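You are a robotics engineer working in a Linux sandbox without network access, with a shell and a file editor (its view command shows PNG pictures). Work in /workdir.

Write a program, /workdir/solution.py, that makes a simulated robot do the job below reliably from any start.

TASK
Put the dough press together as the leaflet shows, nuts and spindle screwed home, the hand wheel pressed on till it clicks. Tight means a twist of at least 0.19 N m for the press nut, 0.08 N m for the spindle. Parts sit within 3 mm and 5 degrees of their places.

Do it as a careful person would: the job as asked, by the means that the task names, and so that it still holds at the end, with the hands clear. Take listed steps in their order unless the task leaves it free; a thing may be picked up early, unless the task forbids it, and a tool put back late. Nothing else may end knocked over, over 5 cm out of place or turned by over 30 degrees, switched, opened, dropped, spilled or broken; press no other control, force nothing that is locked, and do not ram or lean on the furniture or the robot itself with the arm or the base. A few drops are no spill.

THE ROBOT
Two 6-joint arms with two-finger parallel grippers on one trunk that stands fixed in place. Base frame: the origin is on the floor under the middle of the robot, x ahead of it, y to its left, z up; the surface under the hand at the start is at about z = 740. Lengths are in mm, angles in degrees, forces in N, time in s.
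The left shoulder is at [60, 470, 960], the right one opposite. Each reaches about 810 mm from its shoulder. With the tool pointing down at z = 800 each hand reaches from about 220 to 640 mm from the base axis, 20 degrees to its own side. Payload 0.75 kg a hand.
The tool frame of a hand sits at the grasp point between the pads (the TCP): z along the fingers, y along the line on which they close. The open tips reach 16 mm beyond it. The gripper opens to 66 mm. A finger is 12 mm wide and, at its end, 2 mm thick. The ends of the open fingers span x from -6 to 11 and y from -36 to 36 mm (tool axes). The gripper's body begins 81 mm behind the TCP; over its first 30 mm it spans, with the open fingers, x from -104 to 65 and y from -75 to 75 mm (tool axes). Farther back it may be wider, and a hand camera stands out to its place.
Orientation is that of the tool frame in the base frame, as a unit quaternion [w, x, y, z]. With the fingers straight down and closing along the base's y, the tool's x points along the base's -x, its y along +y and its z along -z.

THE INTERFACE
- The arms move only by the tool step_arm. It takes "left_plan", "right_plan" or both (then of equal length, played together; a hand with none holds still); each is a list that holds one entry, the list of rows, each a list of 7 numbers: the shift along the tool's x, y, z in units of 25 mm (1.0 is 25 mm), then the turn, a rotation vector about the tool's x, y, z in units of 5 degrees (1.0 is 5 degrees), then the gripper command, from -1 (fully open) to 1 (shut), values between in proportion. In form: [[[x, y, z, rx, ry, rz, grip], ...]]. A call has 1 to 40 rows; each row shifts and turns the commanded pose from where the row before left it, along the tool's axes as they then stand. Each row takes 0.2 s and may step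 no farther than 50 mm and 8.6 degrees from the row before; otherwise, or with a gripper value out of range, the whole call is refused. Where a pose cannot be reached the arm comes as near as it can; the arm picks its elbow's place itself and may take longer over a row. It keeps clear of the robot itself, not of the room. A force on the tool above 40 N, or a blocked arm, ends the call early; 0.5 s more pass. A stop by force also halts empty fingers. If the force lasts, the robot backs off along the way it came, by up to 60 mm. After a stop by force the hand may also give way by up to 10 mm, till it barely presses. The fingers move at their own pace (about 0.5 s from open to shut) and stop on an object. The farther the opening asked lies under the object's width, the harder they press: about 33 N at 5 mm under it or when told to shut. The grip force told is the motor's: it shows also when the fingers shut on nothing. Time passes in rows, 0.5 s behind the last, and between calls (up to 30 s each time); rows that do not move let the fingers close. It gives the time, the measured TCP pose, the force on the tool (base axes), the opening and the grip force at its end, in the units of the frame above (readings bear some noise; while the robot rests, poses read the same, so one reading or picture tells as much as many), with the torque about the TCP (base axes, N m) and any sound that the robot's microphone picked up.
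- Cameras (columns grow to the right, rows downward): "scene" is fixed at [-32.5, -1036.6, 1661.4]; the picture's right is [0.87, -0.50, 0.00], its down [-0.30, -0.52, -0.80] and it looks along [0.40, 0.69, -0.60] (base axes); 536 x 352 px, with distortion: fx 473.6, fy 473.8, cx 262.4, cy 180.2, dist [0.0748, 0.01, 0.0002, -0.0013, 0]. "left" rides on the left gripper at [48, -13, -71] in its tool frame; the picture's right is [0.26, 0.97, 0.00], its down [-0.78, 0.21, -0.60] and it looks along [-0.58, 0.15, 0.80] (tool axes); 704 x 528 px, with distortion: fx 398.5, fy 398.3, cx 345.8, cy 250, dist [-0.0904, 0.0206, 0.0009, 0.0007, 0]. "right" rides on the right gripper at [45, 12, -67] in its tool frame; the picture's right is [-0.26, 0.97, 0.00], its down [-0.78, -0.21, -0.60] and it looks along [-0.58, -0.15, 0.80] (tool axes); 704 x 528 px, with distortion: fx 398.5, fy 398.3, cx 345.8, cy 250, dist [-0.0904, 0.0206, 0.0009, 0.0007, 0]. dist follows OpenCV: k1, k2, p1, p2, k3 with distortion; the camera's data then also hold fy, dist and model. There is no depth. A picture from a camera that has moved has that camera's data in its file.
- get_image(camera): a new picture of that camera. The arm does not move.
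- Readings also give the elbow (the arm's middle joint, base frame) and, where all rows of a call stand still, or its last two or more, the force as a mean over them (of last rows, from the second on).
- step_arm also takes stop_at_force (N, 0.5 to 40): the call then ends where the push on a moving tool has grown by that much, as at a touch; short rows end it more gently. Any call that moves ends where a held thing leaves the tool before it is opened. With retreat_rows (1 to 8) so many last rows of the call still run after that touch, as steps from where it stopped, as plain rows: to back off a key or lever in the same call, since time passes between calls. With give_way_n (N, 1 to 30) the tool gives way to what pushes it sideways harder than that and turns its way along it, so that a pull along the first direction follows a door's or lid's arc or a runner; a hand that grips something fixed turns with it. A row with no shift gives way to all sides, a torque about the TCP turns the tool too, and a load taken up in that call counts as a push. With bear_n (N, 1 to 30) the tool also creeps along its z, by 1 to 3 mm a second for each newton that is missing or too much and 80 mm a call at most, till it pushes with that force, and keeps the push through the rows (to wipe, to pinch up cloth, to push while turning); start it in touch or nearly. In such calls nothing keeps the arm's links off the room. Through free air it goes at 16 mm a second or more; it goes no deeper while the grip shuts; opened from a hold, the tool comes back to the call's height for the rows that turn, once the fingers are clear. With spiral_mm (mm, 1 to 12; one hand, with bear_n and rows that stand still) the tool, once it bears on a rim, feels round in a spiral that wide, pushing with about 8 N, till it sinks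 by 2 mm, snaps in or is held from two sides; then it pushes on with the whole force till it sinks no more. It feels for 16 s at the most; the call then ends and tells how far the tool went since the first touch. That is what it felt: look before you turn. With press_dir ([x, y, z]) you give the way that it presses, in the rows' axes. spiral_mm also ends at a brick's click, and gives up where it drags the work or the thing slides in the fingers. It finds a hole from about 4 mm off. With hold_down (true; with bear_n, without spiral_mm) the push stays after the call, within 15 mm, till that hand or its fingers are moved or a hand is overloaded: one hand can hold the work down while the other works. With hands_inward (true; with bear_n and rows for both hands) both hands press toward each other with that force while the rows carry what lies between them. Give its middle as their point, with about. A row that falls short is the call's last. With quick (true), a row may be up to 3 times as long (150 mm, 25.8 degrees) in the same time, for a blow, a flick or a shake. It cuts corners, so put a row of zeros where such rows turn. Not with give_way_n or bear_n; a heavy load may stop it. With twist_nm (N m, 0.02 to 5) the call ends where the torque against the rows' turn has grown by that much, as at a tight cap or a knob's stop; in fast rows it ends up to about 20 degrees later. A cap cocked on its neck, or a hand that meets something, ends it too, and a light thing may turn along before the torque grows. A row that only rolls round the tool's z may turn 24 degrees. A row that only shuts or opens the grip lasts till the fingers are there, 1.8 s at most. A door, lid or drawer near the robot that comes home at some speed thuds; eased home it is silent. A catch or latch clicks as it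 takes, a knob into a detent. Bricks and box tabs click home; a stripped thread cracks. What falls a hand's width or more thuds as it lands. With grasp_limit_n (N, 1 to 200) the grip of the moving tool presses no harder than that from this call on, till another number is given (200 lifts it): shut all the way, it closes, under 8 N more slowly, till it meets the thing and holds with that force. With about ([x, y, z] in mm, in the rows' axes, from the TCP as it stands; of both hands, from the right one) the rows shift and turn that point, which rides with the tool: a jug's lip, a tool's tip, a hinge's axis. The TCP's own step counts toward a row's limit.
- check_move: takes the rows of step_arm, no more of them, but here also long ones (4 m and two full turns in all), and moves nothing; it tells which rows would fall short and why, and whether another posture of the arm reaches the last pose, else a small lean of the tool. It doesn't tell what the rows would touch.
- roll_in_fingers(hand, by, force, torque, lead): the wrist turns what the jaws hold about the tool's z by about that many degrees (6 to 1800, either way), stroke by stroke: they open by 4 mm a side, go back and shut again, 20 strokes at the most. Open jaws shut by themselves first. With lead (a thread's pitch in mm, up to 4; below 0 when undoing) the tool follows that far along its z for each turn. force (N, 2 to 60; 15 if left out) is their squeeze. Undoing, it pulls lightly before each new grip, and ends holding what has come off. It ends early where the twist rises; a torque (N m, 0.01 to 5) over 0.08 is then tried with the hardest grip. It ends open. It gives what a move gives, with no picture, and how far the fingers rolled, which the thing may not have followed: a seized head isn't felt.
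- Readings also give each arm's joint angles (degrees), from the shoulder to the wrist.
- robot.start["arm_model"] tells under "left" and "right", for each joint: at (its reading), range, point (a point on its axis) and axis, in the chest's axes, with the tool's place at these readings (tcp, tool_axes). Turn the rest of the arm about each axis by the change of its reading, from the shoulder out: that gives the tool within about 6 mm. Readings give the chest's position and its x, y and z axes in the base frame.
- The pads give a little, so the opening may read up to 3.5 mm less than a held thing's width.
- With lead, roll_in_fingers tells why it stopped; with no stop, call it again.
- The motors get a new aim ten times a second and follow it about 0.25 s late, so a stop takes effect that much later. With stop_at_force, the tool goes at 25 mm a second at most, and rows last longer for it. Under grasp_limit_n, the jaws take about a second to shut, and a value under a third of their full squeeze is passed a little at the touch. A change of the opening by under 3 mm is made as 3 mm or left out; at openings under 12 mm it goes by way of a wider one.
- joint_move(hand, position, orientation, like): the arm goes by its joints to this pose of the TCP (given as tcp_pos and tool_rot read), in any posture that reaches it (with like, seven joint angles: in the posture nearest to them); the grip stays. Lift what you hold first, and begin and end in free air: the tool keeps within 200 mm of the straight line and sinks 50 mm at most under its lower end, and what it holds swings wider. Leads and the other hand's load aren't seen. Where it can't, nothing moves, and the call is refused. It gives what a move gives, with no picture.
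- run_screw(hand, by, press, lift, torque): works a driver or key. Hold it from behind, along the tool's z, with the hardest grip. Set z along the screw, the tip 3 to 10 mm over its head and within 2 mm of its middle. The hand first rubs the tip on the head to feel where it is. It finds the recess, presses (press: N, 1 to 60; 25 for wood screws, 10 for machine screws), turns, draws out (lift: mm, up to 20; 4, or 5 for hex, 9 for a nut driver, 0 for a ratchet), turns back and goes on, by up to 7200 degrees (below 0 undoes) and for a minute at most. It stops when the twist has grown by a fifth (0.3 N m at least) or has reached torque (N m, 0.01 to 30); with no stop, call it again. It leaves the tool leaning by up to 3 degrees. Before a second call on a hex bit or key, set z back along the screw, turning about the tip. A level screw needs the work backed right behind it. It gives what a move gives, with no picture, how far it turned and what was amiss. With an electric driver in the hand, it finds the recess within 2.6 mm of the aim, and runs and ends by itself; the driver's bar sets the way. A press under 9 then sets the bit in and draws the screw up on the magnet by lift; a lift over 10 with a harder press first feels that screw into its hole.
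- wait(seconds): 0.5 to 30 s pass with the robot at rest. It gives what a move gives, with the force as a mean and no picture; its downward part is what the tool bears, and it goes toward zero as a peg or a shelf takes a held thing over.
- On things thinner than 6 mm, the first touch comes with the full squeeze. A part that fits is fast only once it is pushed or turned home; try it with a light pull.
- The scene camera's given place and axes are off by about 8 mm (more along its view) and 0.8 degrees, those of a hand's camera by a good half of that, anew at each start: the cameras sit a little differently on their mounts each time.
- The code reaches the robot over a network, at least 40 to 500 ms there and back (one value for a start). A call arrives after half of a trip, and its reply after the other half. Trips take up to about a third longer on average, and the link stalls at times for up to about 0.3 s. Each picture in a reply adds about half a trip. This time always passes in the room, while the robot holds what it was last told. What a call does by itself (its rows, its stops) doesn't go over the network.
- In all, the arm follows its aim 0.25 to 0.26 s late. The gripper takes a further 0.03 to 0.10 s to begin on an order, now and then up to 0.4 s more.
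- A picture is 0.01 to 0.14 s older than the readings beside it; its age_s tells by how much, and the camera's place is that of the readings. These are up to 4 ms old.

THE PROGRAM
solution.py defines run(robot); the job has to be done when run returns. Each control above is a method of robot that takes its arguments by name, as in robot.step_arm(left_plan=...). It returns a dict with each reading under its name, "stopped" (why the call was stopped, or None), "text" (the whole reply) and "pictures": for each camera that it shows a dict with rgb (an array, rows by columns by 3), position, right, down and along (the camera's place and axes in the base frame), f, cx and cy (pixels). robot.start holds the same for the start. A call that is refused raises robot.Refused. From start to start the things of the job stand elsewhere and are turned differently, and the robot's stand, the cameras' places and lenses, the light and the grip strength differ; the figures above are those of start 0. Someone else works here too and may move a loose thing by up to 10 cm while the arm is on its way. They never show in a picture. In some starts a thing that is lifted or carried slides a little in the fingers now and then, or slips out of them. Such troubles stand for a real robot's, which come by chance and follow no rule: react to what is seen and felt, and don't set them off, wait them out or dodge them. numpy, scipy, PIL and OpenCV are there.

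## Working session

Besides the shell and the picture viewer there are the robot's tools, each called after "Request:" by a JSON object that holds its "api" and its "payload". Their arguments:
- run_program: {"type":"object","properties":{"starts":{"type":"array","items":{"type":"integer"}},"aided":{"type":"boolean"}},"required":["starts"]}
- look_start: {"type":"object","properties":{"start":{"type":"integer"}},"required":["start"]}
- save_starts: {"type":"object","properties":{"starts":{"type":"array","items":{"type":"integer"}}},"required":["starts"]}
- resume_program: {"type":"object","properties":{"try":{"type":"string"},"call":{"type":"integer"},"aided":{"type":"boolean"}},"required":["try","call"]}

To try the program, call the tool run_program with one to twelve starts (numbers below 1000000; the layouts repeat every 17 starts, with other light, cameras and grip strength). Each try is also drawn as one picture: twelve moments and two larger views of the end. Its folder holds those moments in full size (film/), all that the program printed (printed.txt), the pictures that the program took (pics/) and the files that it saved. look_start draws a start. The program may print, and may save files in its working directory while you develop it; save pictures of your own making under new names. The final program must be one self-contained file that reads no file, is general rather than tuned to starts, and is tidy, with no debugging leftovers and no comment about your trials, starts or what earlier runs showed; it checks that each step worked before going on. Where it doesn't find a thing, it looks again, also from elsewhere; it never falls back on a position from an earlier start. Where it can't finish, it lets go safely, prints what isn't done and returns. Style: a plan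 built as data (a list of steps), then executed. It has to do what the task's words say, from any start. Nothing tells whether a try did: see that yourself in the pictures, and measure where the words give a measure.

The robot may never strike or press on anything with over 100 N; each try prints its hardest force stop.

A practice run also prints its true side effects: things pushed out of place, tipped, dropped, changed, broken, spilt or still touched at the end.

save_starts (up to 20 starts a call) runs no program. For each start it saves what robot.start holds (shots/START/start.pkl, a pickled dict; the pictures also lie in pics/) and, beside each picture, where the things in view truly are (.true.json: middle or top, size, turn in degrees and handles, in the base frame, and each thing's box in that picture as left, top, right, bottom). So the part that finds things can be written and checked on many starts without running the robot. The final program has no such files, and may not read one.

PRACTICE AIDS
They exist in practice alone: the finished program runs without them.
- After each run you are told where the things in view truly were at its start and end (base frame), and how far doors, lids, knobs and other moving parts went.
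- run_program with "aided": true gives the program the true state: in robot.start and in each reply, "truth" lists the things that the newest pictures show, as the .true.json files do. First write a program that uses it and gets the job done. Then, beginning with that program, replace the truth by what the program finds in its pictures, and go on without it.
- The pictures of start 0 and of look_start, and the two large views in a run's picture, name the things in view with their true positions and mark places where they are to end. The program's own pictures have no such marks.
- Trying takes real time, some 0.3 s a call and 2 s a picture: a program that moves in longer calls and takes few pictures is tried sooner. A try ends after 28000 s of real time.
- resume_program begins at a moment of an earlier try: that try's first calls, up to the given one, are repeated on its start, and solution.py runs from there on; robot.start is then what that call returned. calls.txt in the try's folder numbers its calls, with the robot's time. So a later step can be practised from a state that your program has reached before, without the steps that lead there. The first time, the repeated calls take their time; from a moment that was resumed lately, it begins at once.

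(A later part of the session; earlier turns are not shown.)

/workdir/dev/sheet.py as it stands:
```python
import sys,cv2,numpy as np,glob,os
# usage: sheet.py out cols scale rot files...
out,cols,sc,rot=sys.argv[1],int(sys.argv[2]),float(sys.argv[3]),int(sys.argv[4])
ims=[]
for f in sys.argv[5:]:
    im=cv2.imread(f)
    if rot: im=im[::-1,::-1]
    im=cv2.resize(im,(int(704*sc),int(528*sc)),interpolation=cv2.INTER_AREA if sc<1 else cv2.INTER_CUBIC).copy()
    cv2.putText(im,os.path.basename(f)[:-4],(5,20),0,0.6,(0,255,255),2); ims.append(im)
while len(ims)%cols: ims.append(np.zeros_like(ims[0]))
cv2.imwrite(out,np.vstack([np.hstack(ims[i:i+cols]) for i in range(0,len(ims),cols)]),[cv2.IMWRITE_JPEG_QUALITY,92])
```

```bash
cd /workdir/runs/022_start53 && python ../../dev/sheet.py /tmp/a.png 3 0.6 0 s036_lookout.jpg s038_piston.jpg s041_held.jpg s053_lookout.jpg s054_piston.jpg s055_lookout.jpg; cat ../../src/20_shapes.py | sed -n 1,236p
```

```text
# ---------------------------------------------------------------- shapes

class Tube:
    """An upright tube.  edges tells which of its lines show: T and B its outer top and bottom,
    t and b the inner ones, S its sides."""

    def __init__(self, r, z0, z1, edges, hole=0, at=(0, 0), count=48):
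        self.r, self.z0, self.z1, self.edges, self.hole, self.count = r, z0, z1, edges, hole, count
        self.at = np.array(at, float)

    def lines(self):
        a = (np.arange(self.count) + 0.5) * 2 * np.pi / self.count
        out, along = np.c_[np.cos(a), np.sin(a), 0 * a], np.c_[-np.sin(a), np.cos(a), 0 * a]
        for key, r, z in (('T', self.r, self.z1), ('B', self.r, self.z0), ('t', self.hole, self.z1),
                          ('b', self.hole, self.z0)):
            if key in self.edges:
                yield out * r + [*self.at, z], along * r * 2 * np.pi / self.count

    def sides(self, eye):
        if 'S' in self.edges:
            d, n = eye[:2] - self.at, int(np.clip((self.z1 - self.z0) / 2.5, 3, 24))
            step = np.tile([0, 0, (self.z1 - self.z0) / n], (n, 1))
            for side in (-1, 1):
                a = np.arctan2(d[1], d[0]) + side * np.arccos(self.r / max(np.hypot(*d), self.r))
                foot = [self.at[0] + self.r * np.cos(a), self.at[1] + self.r * np.sin(a), self.z0]
                yield foot + step * (np.arange(n) + 0.5)[:, None], step

    def crossed(self, P, D, grow):
        """What share of the stretches from P to P + D lies in the solid."""
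        za, zb = (self.z0 - grow - P[:, 2]) / D[:, 2], (self.z1 + grow - P[:, 2]) / D[:, 2]
        lo, hi = np.maximum(np.minimum(za, zb), 0), np.minimum(np.maximum(za, zb), 1)
        o = P[:, :2] - self.at
        a, b, c = (D[:, :2] ** 2).sum(1), (o * D[:, :2]).sum(1), (o * o).sum(1)

        def within(r):
            root = np.sqrt(np.maximum(b * b - a * (c - r * r), 0))
            return np.maximum(np.minimum(hi, (root - b) / a) - np.maximum(lo, (-root - b) / a), 0)
        return within(self.r + grow) - (within(self.hole - grow) if self.hole else 0)

    def distance(self, P):
        r = np.hypot(P[..., 0] - self.at[0], P[..., 1] - self.at[1])
        across = np.maximum(r - self.r, self.hole - r) if self.hole else r - self.r
        return combine(across, np.maximum(self.z0 - P[..., 2], P[..., 2] - self.z1))


class Star(Tube):
    """A tube with eight lobes that reach from r out to tips."""

    def __init__(self, r, tips, z0, z1):
        super().__init__(r, z0, z1, '', count=64)
        self.tips = tips

    def lines(self):
        a = np.arange(self.count + 1) * 2 * np.pi / self.count
        r = self.tips - (self.tips - self.r) * np.sin(np.clip((abs(wrap(a, np.pi / 4)) * 8 / np.pi - 0.2) / 0.8, 0, 1) * np.pi / 2)
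        for z in (self.z0, self.z1):
            P = np.c_[r * np.cos(a), r * np.sin(a), 0 * a + z]
            yield (P[1:] + P[:-1]) / 2, P[1:] - P[:-1]

    def distance(self, P):
        return combine(np.hypot(P[..., 0], P[..., 1]) - self.tips, np.maximum(self.z0 - P[..., 2], P[..., 2] - self.z1))


class Box:
    """An upright box.  edges: T and B its top and bottom lines along the axes in along, S its upright ones."""

    def __init__(self, lo, hi, edges='', along=(0, 1), step=5, trim=1):
        self.lo, self.hi = np.minimum(lo, hi).astype(float), np.maximum(lo, hi).astype(float)
        self.edges, self.along, self.step, self.trim = edges, along, step, trim

    def lines(self):
        for axis in (*self.along, 2):
            u, v = [k for k in range(3) if k != axis]
            length = self.hi[axis] - self.lo[axis] - 2 * self.trim
            n = max(3, int(length / self.step))
            step = np.tile(np.eye(3)[axis] * length / n, (n, 1))
            for a in (self.lo, self.hi):
                for b, key in ((self.lo, 'B'), (self.hi, 'T')):
                    if (key if axis < 2 else 'S') in self.edges:
                        first = np.zeros(3)
                        first[[axis, u, v]] = self.lo[axis] + self.trim, a[u], b[v]
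                        yield first + step * (np.arange(n) + 0.5)[:, None], step

    def sides(self, eye):
        return ()

    def crossed(self, P, D, grow):
        a, b = (self.lo - grow - P) / D, (self.hi + grow - P) / D
        return np.maximum(np.minimum(np.maximum(a, b).min(1), 1) - np.maximum(np.minimum(a, b).max(1), 0), 0)

    def distance(self, P):
        d = np.maximum(self.lo - P, P - self.hi)
        return combine(combine(d[..., 0], d[..., 1]), d[..., 2])


class Wire:
    """Straight lines that hide nothing."""

    def __init__(self, ends, count=14):
        self.ends, self.count = np.array(ends, float), count

    def lines(self):
        for a, b in self.ends:
            yield a + np.linspace(0.08, 0.92, self.count)[:, None] * (b - a), np.tile((b - a) / self.count, (self.count, 1))

    def sides(self, eye):
        return ()

    def crossed(self, P, D, grow):
        return np.zeros(len(P))


def combine(a, b):
    """The signed distance to what two slabs share, from the signed distances to each."""
    return np.hypot(np.maximum(a, 0), np.maximum(b, 0)) + np.minimum(np.maximum(a, b), 0)


class Shape:
    """Solids in one frame whose origin is the middle of the thing's foot."""

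    def __init__(self, radius, height, *solids, finish=None, period=0, rests=(0,)):
        """period: the turn after which it looks the same (0 if round); rests: the tilts at which it can lie."""
        self.radius, self.height, self.solids = radius, height, solids
        self.finish, self.period, self.rests = finish, period, rests
        self.lines = [line for solid in solids for line in solid.lines()]
        self.rim = np.vstack([line[0] for line in self.lines])

    @cached_property
    def cloud(self):
        P = np.random.default_rng(0).uniform(-1, 1, (30000, 3)) * (np.ptp(self.rim, axis=0) / 2 + 6) + (0, 0, self.height / 2)
        return P, self.distance(P)

    @cached_property
    def core(self):
        return self.cloud[0][self.cloud[1] < -0.7][:70]

    @cached_property
    def shell(self):
        return self.cloud[0][abs(self.cloud[1] - 3) < 0.8][:300]

    def resting(self, tilt, yaw, spots, floor):
        """Its pose when it lies on the floor with its middle over each of the spots."""
        T = frame(Rz(yaw) @ Rx(tilt)) @ shift(z=-self.height / 2)
        spots = np.asarray(spots, float)
        return frame(p=np.concatenate([spots, 0 * spots[..., :1] + floor - self.lowest(T)], -1)) @ T

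    def lowest(self, T):
        return apply(T, self.rim)[:, 2].min()

    def outline(self, eye):
        """Points on the edges that may show from the eye, and the stretch of edge that each stands for."""
        lines = self.lines + [line for solid in self.solids for line in solid.sides(eye)]
        return np.vstack([line[0] for line in lines]), np.vstack([line[1] for line in lines])

    def hides(self, P, eye, grow):
        D = eye - P
        D[abs(D) < 1e-6] = 1e-6
        return sum(solid.crossed(P, D, grow) for solid in self.solids) > 1e-5

    def distance(self, P):
        return np.min([solid.distance(P) for solid in self.solids], 0)


PLATE, POST_X, POST_Y, POST_TOP, STUD_TOP, RING_Y = 11.8, 50.1, 30.5, 142.3, 166.0, -41.8
RING_FLOOR, RING_TOP, CRADLE_TOP = 14.0, 17.6, 58.8
LEDGE, DIE_BODY, DIE_TOP, YOKE_BAR, YOKE_TOP = 54.8, 11.0, 16.0, 11.5, 19.7
SPINDLE_FOOT, COLLAR_FOOT, COLLAR_TOP, SPINDLE_TOP = 135.7, 30.0, 42.0, 54.0


def stand_solids():
    solids = [Box((-75, -80, 0), (75, 80, PLATE), 'TB', step=6, trim=9),
              Tube(31.1, RING_FLOOR, RING_TOP, 'Ttb', 26.6, (0, RING_Y)), Tube(31.1, PLATE, RING_FLOOR, 'B', at=(0, RING_Y)),
              Tube(33.2, LEDGE, CRADLE_TOP, 'Ttb', 26.55, (0, POST_Y)), Tube(33.2, 48.9, LEDGE, 'Btb', 19.8, (0, POST_Y))]
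    for s in (-1, 1):
        solids += [Tube(7, PLATE, POST_TOP, 'TSB', at=(s * POST_X, POST_Y), count=16),
                   Tube(2.9, POST_TOP, STUD_TOP, 'TS', at=(s * POST_X, POST_Y), count=8),
                   Box((s * 32, POST_Y - 7.4, 48.9), (s * POST_X, POST_Y + 7.4, LEDGE), 'TB', (0,), 3, 2.7)]
    return solids


def yoke_solids(y=0, z=0):
    return [Box((-63, y - 13, z), (63, y + 13, z + YOKE_BAR), 'TBS', step=3),
            Tube(12, z + YOKE_BAR, z + YOKE_TOP, 'TBt', 6.4, (0, y), 32)]


RIMS = [Box((-140, s * 121, 4), (140, s * 125, 14), 'T', (0,), 8, 14) for s in (-1, 1)]
RIMS += [Box((s * 136, -125, 4), (s * 140, 125, 14), 'T', (1,), 8, 14) for s in (-1, 1)]
TRAY = Shape(188, 14, Box((-140, -125, 0), (140, 125, 4), 'B', step=8, trim=14), *RIMS, finish='blue', period=180)
TRAY_RIM = Shape(188, 14, *RIMS)


def die_shape(finish):
    return Shape(26, DIE_TOP, Tube(26, 0, DIE_BODY, 'TBS'), Tube(21.6, DIE_BODY, 14.5, 'TB'), Tube(20, 14.5, DIE_TOP, 'T'),
                 finish=finish, rests=(0, 180, 90))


STAND, YOKED_STAND = Shape(110, STUD_TOP, *stand_solids()), Shape(110, STUD_TOP, *stand_solids(), *yoke_solids(POST_Y, POST_TOP))
NOODLE_DIE, RIBBON_DIE = die_shape('gold'), die_shape('black')
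BARREL = Shape(25.5, 58, Tube(25.5, 0, 58, 'TBStb', 21.7), rests=(0, 90))
PISTON = Shape(21.5, 64, Tube(21.5, 0, 10, 'TBS'), Tube(8, 10, 62.7, 'S'), Tube(7, 62.7, 64, 'T', count=24),
               finish='white', rests=(0, 104))
YOKE = Shape(64, YOKE_TOP, *yoke_solids(), *[Tube(3.5, YOKE_BAR - 0.1, YOKE_BAR, 'T', at=(s * POST_X, 0), count=12) for s in (-1, 1)],
             finish='red', period=180, rests=(0, 90))
NUT = Shape(13, 15, Tube(12.7, 5, 15, 'TBSt', 3.25, count=32), Tube(7, 0, 5, 'TBb', 3.25, count=24), finish='gold', rests=(0, 180, 90))
SPINDLE = Shape(11, SPINDLE_TOP, Tube(11, COLLAR_FOOT, COLLAR_TOP, 'TBS', count=32), Tube(5.8, 0, COLLAR_FOOT, 'BS', count=16),
                Tube(5, COLLAR_TOP, 53, 'S'), Tube(4.2, 53, SPINDLE_TOP, 'T', count=16), finish='steel', rests=(80, 0))
WHEEL = Shape(26, 16, Star(22.2, 26.2, 0, 13), Tube(15, 13, 13.1, 'T', count=32), Tube(12, 13, 16, 'T', count=32),
              finish='black', period=45, rests=(0, 180, 90))
SOCKET = Shape(13, 20, Tube(12, 0, 20, 'TBSt', 6.6, count=32))

# A finger's sections, in the tool's frame: z, x from and to, y from and to (beyond the opening).
FINGER = np.array([(15.5, -1.1, 8.6, 0, 2), (0, -6.5, 11.6, 0, 8.5), (-20, -13.5, 15.8, 2, 17), (-40, -21, 22, 4, 24),
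                   (-55, -26, 26, 5, 26), (-70, -20, 20, 5, 26)])
FULL_OPENING = 66.0


def finger_outline(opening):
    """The fingers' edges that the hand's camera sees against the room."""
    edges = [((8.61, 0, 14.4), (-1.11, 0, 14.4)), ((8.61, 1.92, 14.4), (14.57, 14.7, -15)), ((-1.11, 0, 14.4), (-16.68, 4.27, -30))]
    return Shape(50, 15, Wire([[(x, side * (opening / 2 + y), z) for x, y, z in edge] for edge in edges for side in (-1, 1)]))


def hand_balls(hand, opening):
    """Balls (x, y, z, radius) in the tool's frame that stand for the fingers, the gripper and the wrist."""
    balls = []
    for z in (15, 11, 5, -3, -14, -28, -44, -60):
        x0, x1, y0, y1 = (np.interp(-z, -FINGER[:, 0], FINGER[:, k]) for k in range(1, 5))
        r = (y1 - y0) / 2
        for x in np.linspace(x0 + 0.6 * r, x1 - 0.6 * r, 3):
            balls += [(x, side * (opening / 2 + y0 + r), z, r) for side in (-1, 1)]
    balls += [(-2, y, -88, 21) for y in np.linspace(-60, 60, 7)]
    camera = -13 * SIDE[hand]
    return np.array(balls + [(52, camera, -80, 17), (32, camera / 2, -87, 11), (-16, 0, -100, 28), (-58, 0, -125, 25),
                             (-91, 0, -117, 30), (0, 0, -125, 36), (0, 0, -160, 40), (0, 0, -200, 40)])
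```

View /tmp/a.png

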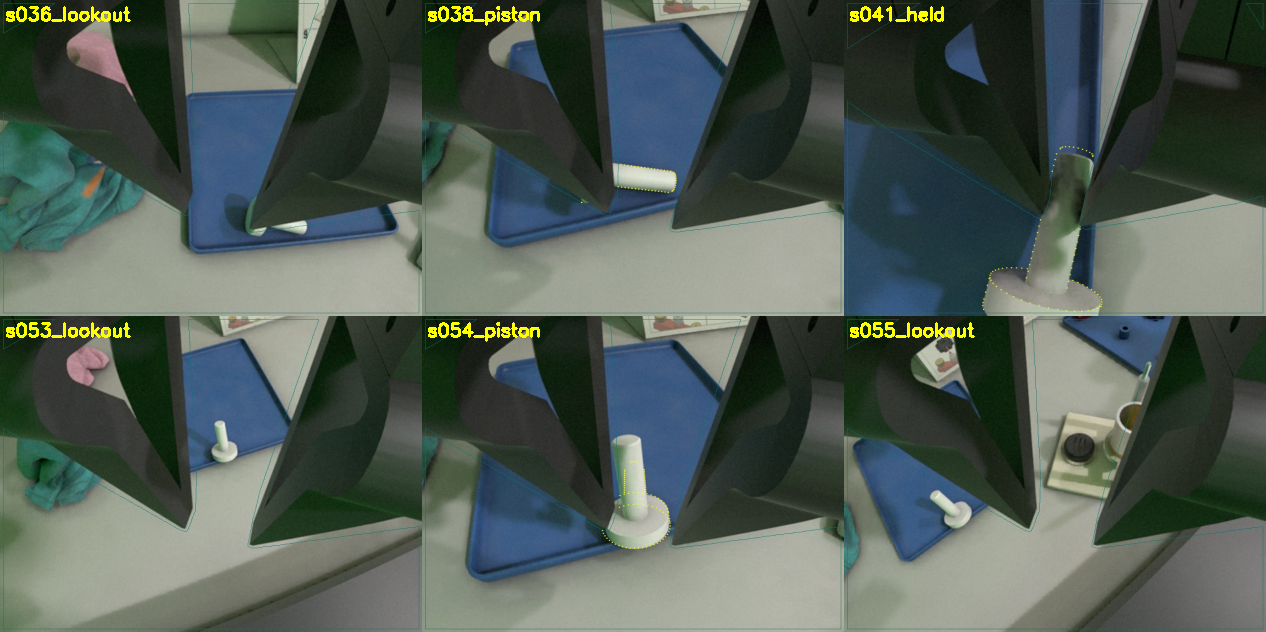

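```bash
cd /workdir && cat src/30_view.py dev/b1.py; sed -n 1,60p dev/dbg.py
```

```text
# ---------------------------------------------------------------- pictures

Edges = namedtuple('Edges', 'points pixels normals weights')
Match = namedtuple('Match', 'pose quality seen information')


def sample(image, pixels):
    where = pixels.reshape(len(pixels), -1, 2).astype(np.float32)
    found = cv2.remap(image, where, None, cv2.INTER_LINEAR, borderMode=cv2.BORDER_REPLICATE)
    return found.reshape(*pixels.shape[:-1], -1)


def ramp(x, zero, one):
    return np.clip((x - zero) / (one - zero), 0, 1)


class View:
    """One picture with its lens.  Poses that go in and out of its methods are in the camera's frame."""

    def __init__(self, picture):
        self.rgb = np.ascontiguousarray(picture['rgb'])
        self.lens = [float(k) for k in (picture['f'], picture.get('fy', picture['f']), picture['cx'], picture['cy'],
                                        *picture.get('dist', np.zeros(5)))]
        u, _, v = np.linalg.svd(np.c_[picture['right'], picture['down'], picture['along']])
        self.told = frame(u @ v, picture['position'])
        self.tone = cv2.GaussianBlur(np.log(self.rgb.astype(np.float32) + 20), (0, 0), 0.7)
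        self.white = max(np.percentile(self.rgb[::4, ::4, 1], 90), 60)
        self.free = np.zeros(self.rgb.shape[:2], bool)
        self.free[5:-5, 5:-5] = True

    def project(self, P):
        depth = np.maximum(P[..., 2], 1e-3)
        x, y = P[..., 0] / depth, P[..., 1] / depth
        fx, fy, cx, cy, k1, k2, p1, p2, k3 = self.lens
        r2 = np.minimum(x * x + y * y, 3)
        gain = 1 + r2 * (k1 + r2 * (k2 + r2 * k3)) + 2 * (p1 * y + p2 * x)
        return np.stack([(x * gain + p2 * r2) * fx + cx, (y * gain + p1 * r2) * fy + cy], -1)

    def cells(self, pixels):
        """Row and column of each pixel, and whether the picture shows the room there."""
        rows, columns = (np.clip(pixels[..., 1 - k] + 0.5, 0, self.free.shape[k] - 1).astype(np.int32) for k in (0, 1))
        return rows, columns, self.free[rows, columns]

    def mask_fingers(self, tool, opening):
        mask = np.zeros(self.free.shape, np.uint8)
        for side in (-1, 1):
            corners = [(x, side * (opening / 2 + y), s[0]) for s in FINGER[:5] for x in s[1:3] for y in s[3:]]
            P = apply(tool, corners)
            P[:, 2] = np.maximum(P[:, 2], 8)
            cv2.fillConvexPoly(mask, cv2.convexHull(self.project(P).astype(np.int32)), 1)
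        self.free &= cv2.dilate(mask, np.ones((5, 5))) == 0

    def edges(self, shape, T, others=(), masked=True):
        """Where the shape's edges would show at the pose T, with others (shape, pose) in the way."""
        eye = inv(T)[:3, 3]
        points, steps = shape.outline(eye)
        P = apply(T, points)
        pixels = self.project(P)
        ok = (P[:, 2] > 15) & (self.cells(pixels)[2] | (not masked))
        ok[ok] = ~shape.hides(points[ok], eye, -0.15)
        for other, pose in others:
            back = inv(pose)
            ok[ok] = ~other.hides(apply(back, P[ok]), back[:3, 3], -0.15)
        along = self.project(apply(T, points[ok] + 0.1 * steps[ok])) - pixels[ok]
        length = np.maximum(norm(along, axis=1), 1e-9)
        return Edges(points[ok], pixels[ok], np.c_[along[:, 1], -along[:, 0]] / length[:, None], np.minimum(length * 2.5, 1))

    def crossings(self, pixels, normals, reach):
        """How far along each normal the likeliest edge lies, and how strong it is."""
        s = np.arange(-reach - 1.5, reach + 1.6, 0.5)
        line = pixels[:, None] + s[:, None] * normals[:, None]
        beside = np.c_[-normals[:, 1], normals[:, 0]][:, None]
        profile = sum(sample(self.tone, line + k * beside) for k in (-1.5, 0, 1.5)) / 3
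        slope = np.sqrt(((profile[:, 2:] - profile[:, :-2]) ** 2).mean(2))
        before, here, after, s = slope[:, :-2], slope[:, 1:-1], slope[:, 2:], s[2:-2]
        score = ((here >= before) & (here > after) & (here > 0.012)) * here / (here + 0.06)
        score = score * np.exp(-0.5 * (s / (0.6 * reach + 0.3)) ** 2)
        best = np.arange(len(pixels)), score.argmax(1)
        fine = 0.25 * (before - after)[best] / np.minimum((before - 2 * here + after)[best], -1e-9)
        return np.where(score[best] > 0, s[best[1]] + fine, 0), np.where(score[best] > 0, here[best], 0)

    def fit(self, shape, T, doubt, others=(), reaches=(8, 6, 4, 3, 2, 2), prior=None):
        """Moves the shape from T onto the picture's edges; doubt is the covariance of the prior pose."""
        prior, hold = T if prior is None else prior, np.linalg.inv(doubt)
        for reach in reaches:
            e = self.edges(shape, T, others)
            if len(e.points) < 8:
                return Match(T, 0, 0, np.zeros((6, 6)))
            offset, strength = self.crossings(e.pixels, e.normals, reach)
            aim = e.pixels + offset[:, None] * e.normals
            J = ((self.project(apply(T @ PROBES, e.points)) - e.pixels) * e.normals).sum(2).T / PROBE
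            trust = e.weights * strength / (strength + 0.06) / (0.6 + 0.35 * reach) ** 2
            for width in (1, 0.7, 0.5, 0.5, None):
                miss = ((aim - self.project(apply(T, e.points))) * e.normals).sum(1)
                weighted = J.T * trust / (1 + (miss / (width or 0.5) / (0.45 * reach + 0.2)) ** 2)
                if width:
                    T = T @ nudge(np.linalg.solve(weighted @ J + hold, weighted @ miss - hold @ between(prior, T)))
        met = np.minimum(strength / 0.04, 1) * np.exp(-0.5 * (miss / 0.8) ** 2)
        return Match(T, float(met @ e.weights / (e.weights.sum() + 4)), float(e.weights.sum()), weighted @ J)

    @cached_property
    def edge_map(self):
        """For eight directions, how far each pixel is from an edge that runs that way, and how dense such edges lie."""
        smooth = cv2.GaussianBlur(np.log(self.rgb + np.float32(0.6 * self.white)), (0, 0), 1.1)
        gx, gy = cv2.Sobel(smooth, cv2.CV_32F, 1, 0) / 8, cv2.Sobel(smooth, cv2.CV_32F, 0, 1) / 8
        xx, yy, xy = (cv2.transform(g, np.full((1, 3), 1 / 3)) for g in (gx * gx, gy * gy, gx * gy))
        angle, size = 0.5 * np.arctan2(2 * xy, xx - yy), np.sqrt(xx + yy) * 2e4
        least = max(140, 3 * np.median(size[::4, ::4]))
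        thin = cv2.Canny((size * np.cos(angle)).astype(np.int16), (size * np.sin(angle)).astype(np.int16), least, 2 * least,
                         L2gradient=True)
        where, layers = np.nonzero((thin > 0) & self.free), np.zeros((8, *thin.shape), np.uint8)
        for k in range(8):
            layers[k][where] = abs(wrap(angle[where] - k * np.pi / 8, np.pi)) < 0.3
        return (np.stack([np.minimum(cv2.distanceTransform(1 - layer, cv2.DIST_L2, 3), 99).astype(np.float16) for layer in layers]),
                np.stack([cv2.boxFilter(layer, cv2.CV_32F, (41, 41)).astype(np.float16) for layer in layers]))

    def lookup(self, points, poses):
        """The cells of the points at each of the poses."""
        P = poses[:, :3].astype(np.float32) @ np.c_[points, np.ones(len(points))].T.astype(np.float32)
        return self.cells(self.project(np.moveaxis(P, 1, 2)))

    @cached_property
    def paints(self):
        """How much each pixel looks like each of the things' finishes."""
        r, g, b = cv2.split(np.log(cv2.GaussianBlur(self.rgb.astype(np.float32), (0, 0), 0.8) / np.float32(self.white) + 0.06))
        light, red, yellow, blue = (r + g + b) / 3, r - g, (r + g) / 2 - b, b - r
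        grain = cv2.dilate(light, np.ones((5, 5))) - cv2.erode(light, np.ones((5, 5)))
        return {'gold': ramp(yellow, 0.45, 0.75) * ramp(red, 0.65, 0.45), 'red': ramp(red, 0.35, 0.6), 'blue': ramp(blue, 0.3, 0.55),
                'black': ramp(light, -0.6, -0.9) * ramp(abs(blue), 0.45, 0.25),
                'white': ramp(light, -0.8, -0.45) * ramp(abs(yellow), 0.45, 0.3),
                'steel': ramp(blue, 0.6, 0.3) * ramp(red, 0.3, 0.1) * np.maximum(ramp(light, -0.3, -0.55), ramp(grain, 0.15, 0.35))}

    def painted(self, shape, T, poses, others=()):
        """At each of the poses, the share of the shape that has its finish, and the share of its surroundings."""
        eye, shares = inv(T)[:3, 3], []
        around = shape.shell[~shape.hides(shape.shell * 1.5 - eye / 2, eye, 1)]
        for points in (shape.core, around):
            for other, pose in others:
                points = points[~other.hides(apply(inv(pose) @ T, points), inv(pose)[:3, 3], 0)]
            rows, columns, free = self.lookup(points[:70], poses)
            shares.append((self.paints[shape.finish][rows, columns] * free).sum(1) / (free.sum(1) + 3))
        return shares

    def scan(self, shape, T, poses, width, others=(), most=70):
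        """How well the shape meets the picture at each of the poses, which all look much like T."""
        e = self.edges(shape, T, others, masked=False)
        if len(e.points) < 12:
            return np.zeros(len(poses))
        sums = np.cumsum(e.weights)
        some = np.searchsorted(sums, np.linspace(0, sums[-1], most, endpoint=False))
        rows, columns, free = self.lookup(e.points[some], poses)
        cell = np.round(heading(e.normals[some]) / 22.5).astype(int) % 8 * self.free.size + rows * self.free.shape[1] + columns
        far, dense = (layers.take(cell).astype(np.float32) for layers in self.edge_map)
        near = np.exp(-0.5 * np.minimum(far / width, 6) ** 2) - 0.8 * (1 - np.exp(-2.5 * width * dense))
        score = (near * free).sum(1) / (free.sum(1) + 0.15 * most)
        if shape.finish:
            inside, outside = self.painted(shape, T, poses, others)
            score += inside - 0.7 * outside
        return score

    def locate(self, shape, T, doubt, others=(), start=None):
        """Like fit, but first feels its way through all that the doubt leaves open."""
        dice, middle, cloud = np.random.default_rng(0), np.zeros(6) if start is None else between(T, start), doubt * 2
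        points, hold = shape.lines[0][0][::4], np.linalg.inv(doubt)
        for _ in range(4 * (start is None)):
            draws = dice.multivariate_normal(middle, cloud, 900)
            poses = T @ nudge(draws)
            blur = np.sqrt(self.project(apply(poses[:60], points)).var(0).sum(1).mean())
            if blur < 3:
                break
            score = self.scan(shape, T @ nudge(middle), poses, float(np.clip(blur / 5, 1.5, 6)), others)
            best = draws[np.argsort(score - 0.004 * (draws @ hold * draws).sum(1))[-20:]]
            middle, cloud = best[-6:].mean(0), 1.5 * np.cov(best.T) + 0.1 * cloud
        return self.fit(shape, T @ nudge(middle), doubt, others, prior=T)


PROBE = 0.01
PROBES = nudge(PROBE * np.eye(6))


def spread(*sigmas):
    return np.diag(np.square(np.concatenate([np.atleast_1d(s) for s in sigmas])).astype(float))


def carry(T):
    """Turns a small nudge of a frame into the same motion of the frame that lies at T in it."""
    R, (x, y, z) = T[:3, :3].T, np.radians(T[:3, 3])
    return np.block([[R, R @ np.array([[0, z, -y], [-z, 0, x], [y, -x, 0]])], [np.zeros((3, 3)), R]])


def grid(*axes):
    return np.stack(np.meshgrid(*axes, indexing='ij'), -1).reshape(-1, len(axes))
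import sys,re,pickle,glob,numpy as np
sys.path.insert(0,'/workdir'); import solution as S
from solution import *
def snaps(run):
    f=open(run+'/snaps.pkl','rb')
    while True:
        try: yield pickle.load(f)
        except EOFError: return
def mkview(d):
    v=View.__new__(View); v.rgb=cv2.imdecode(d['png'],1); v.lens=d['lens']
    v.tone = cv2.GaussianBlur(np.log(v.rgb.astype(np.float32) + 20), (0, 0), 0.7); v.white = max(np.percentile(v.rgb[::4, ::4, 1], 90), 60)
    v.free=np.unpackbits(d['free'])[:528*704].reshape(528,704).astype(bool); return v
if __name__=='__main__':
  for run in sorted(glob.glob('/workdir/runs/017*')):
    rows={}
    for d in snaps(run):
        if 'watch' in d['name']:
            (sn,st),(pn,pt)=d['items']
            P=inv(st)@pt
            seat={'NUT':np.array([np.sign(P[0,3])*POST_X,POST_Y]),'RIBBON_DIE':np.array([0,RING_Y])}.get(pn,np.array([0,POST_Y]))
            mid=apply(P,(0,0,getattr(S,pn).height/2))
            off=np.r_[mid[:2]-seat,0]
            look=(inv(st))[:3,2].copy(); look[2]=0; look/=norm(look)
            dist=norm(pt[:3,3])
            rows.setdefault(pn,[]).append((off@look,np.cross(look,off)[2],P[2,3],dist,lean(P)))
    print(run[-7:])
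    for k,v in rows.items():
        v=np.array(v); print('  ',k,len(v),'along',v[:,0].mean().round(2),v[:,0].std().round(2),'across',v[:,1].mean().round(2),v[:,1].std().round(2),'z',v[-1,2].round(2),'dist',v[:,3].mean().round(),'lean',v[:,4].mean().round(1))


import pickle, time, os, sys
np.set_printoptions(precision=2, suppress=True, linewidth=220)
def log(*a):
    with open('log.txt', 'a') as f: print(*[round(float(x), 2) if isinstance(x, (float, np.floating)) else x for x in a], file=f)
def extra(r): return [l for l in r['text'].split('\n') if l and not l.startswith(('t:', 'left_', 'right_', 'chest', 'left j', 'right j', 'stops so far'))] or ''
def overlay(view, items, sc=1.5):
    im = cv2.resize(view.rgb[:, :, ::-1], None, fx=sc, fy=sc, interpolation=cv2.INTER_CUBIC)
    im = (255 * (im / 255.) ** 0.8).astype(np.uint8)
    cs, _ = cv2.findContours(view.free.astype(np.uint8), cv2.RETR_LIST, cv2.CHAIN_APPROX_SIMPLE)
    cv2.polylines(im, [(c * sc).astype(np.int32) for c in cs], True, (120, 120, 0), 1)
    for k, (m, T) in enumerate(items):
        e = view.edges(m, T, items[:k] + items[k + 1:])
        for p in (e.pixels + 0.5) * sc - 0.5: cv2.circle(im, tuple((p * 16).round().astype(int).tolist()), 18, [(0, 255, 255), (255, 0, 255), (0, 255, 0), (255, 255, 0), (0, 0, 255)][k % 5], -1, cv2.LINE_AA, 4)
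    return im[::-1, ::-1].copy()
SNAP=[0]
def snap(tag, view, items):
    back = inv(view.arm.camera(view)); SNAP[0] += 1
    im = overlay(view, [(m, back @ T) for m, T in items], 1.5); name = 's%03d_%s' % (SNAP[0], tag.replace(' ', '_'))
    with open('snaps.pkl', 'ab') as f: pickle.dump(dict(name=name, png=cv2.imencode('.png', view.rgb)[1], lens=view.lens, free=np.packbits(view.free), hand=view.arm.hand, gap=view.arm.gap, mount=view.arm.mount, camera=inv(back), items=[([k for k, v in globals().items() if v is m][0], back @ T) for m, T in items]), f)
    cv2.imwrite(name + '.jpg', im, [cv2.IMWRITE_JPEG_QUALITY, 88]); log('  snap', name)
RESUME = None
def checkpoint(bench, number, name):
    t = max(a.reply['t'] for a in bench.arms.values())
    log('=== STEP', number, name, 't', t, 'cpu', time.process_time(), 'calls', CALLS[0])
    ix = lambda a: None if a is None else a.name
    d = dict(number=number, state=bench.gauge.state.copy(), doubt=bench.gauge.doubt.copy(), found=bench.stand_found, touched=bench.stand_touched, calls=CALLS[0], snap=SNAP[0],
             things={t.name: {k: v for k, v in vars(t).items() if k not in ('shape', 'holds', 'grabs', 'name', 'hand', 'least')} for t in bench.things},
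             arms={h: {k: v for k, v in vars(a).items() if k not in ('robot', 'error', 'reply', 'held', 'hold')} for h, a in bench.arms.items()})
    pickle.dump(d, open('state_%02d.pkl' % number, 'wb'))
    return number >= STOP
STOP = 99
CALLS = [0]; TRUTH = {}
def restore(bench):
    robot = bench.robot
    class Spy:
        start, Refused = robot.start, robot.Refused
        def __getattr__(self, name):
            def call(**k):
                CALLS[0] += 1
                r = getattr(robot, name)(**k)
                if name == 'get_image': TRUTH['now'] = r.get('truth')
                return r
            return call
    bench.robot = Spy()
    for a in bench.arms.values(): a.robot = bench.robot
    if not RESUME: return 0
    d = pickle.load(open(RESUME, 'rb'))
    bench.gauge.state[:], bench.gauge.doubt, bench.stand_found = d['state'], d['doubt'], d['found']
    if 'active' in d:
        for h, a in bench.arms.items(): a.parked = h != d['active']
    for t in bench.things: vars(t).update(d['things'][t.name])
    for h, a in bench.arms.items(): vars(a).update(d['arms'][h])
    CALLS[0] = d['calls'] + 3; bench.stand_touched = d.get('touched', True)
    return d['number']
def compare(bench, arm, stand):
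    tr = TRUTH.get('now') or []
    st = [t for t in tr if t['name'] == 'press stand']
    if not st: return
```

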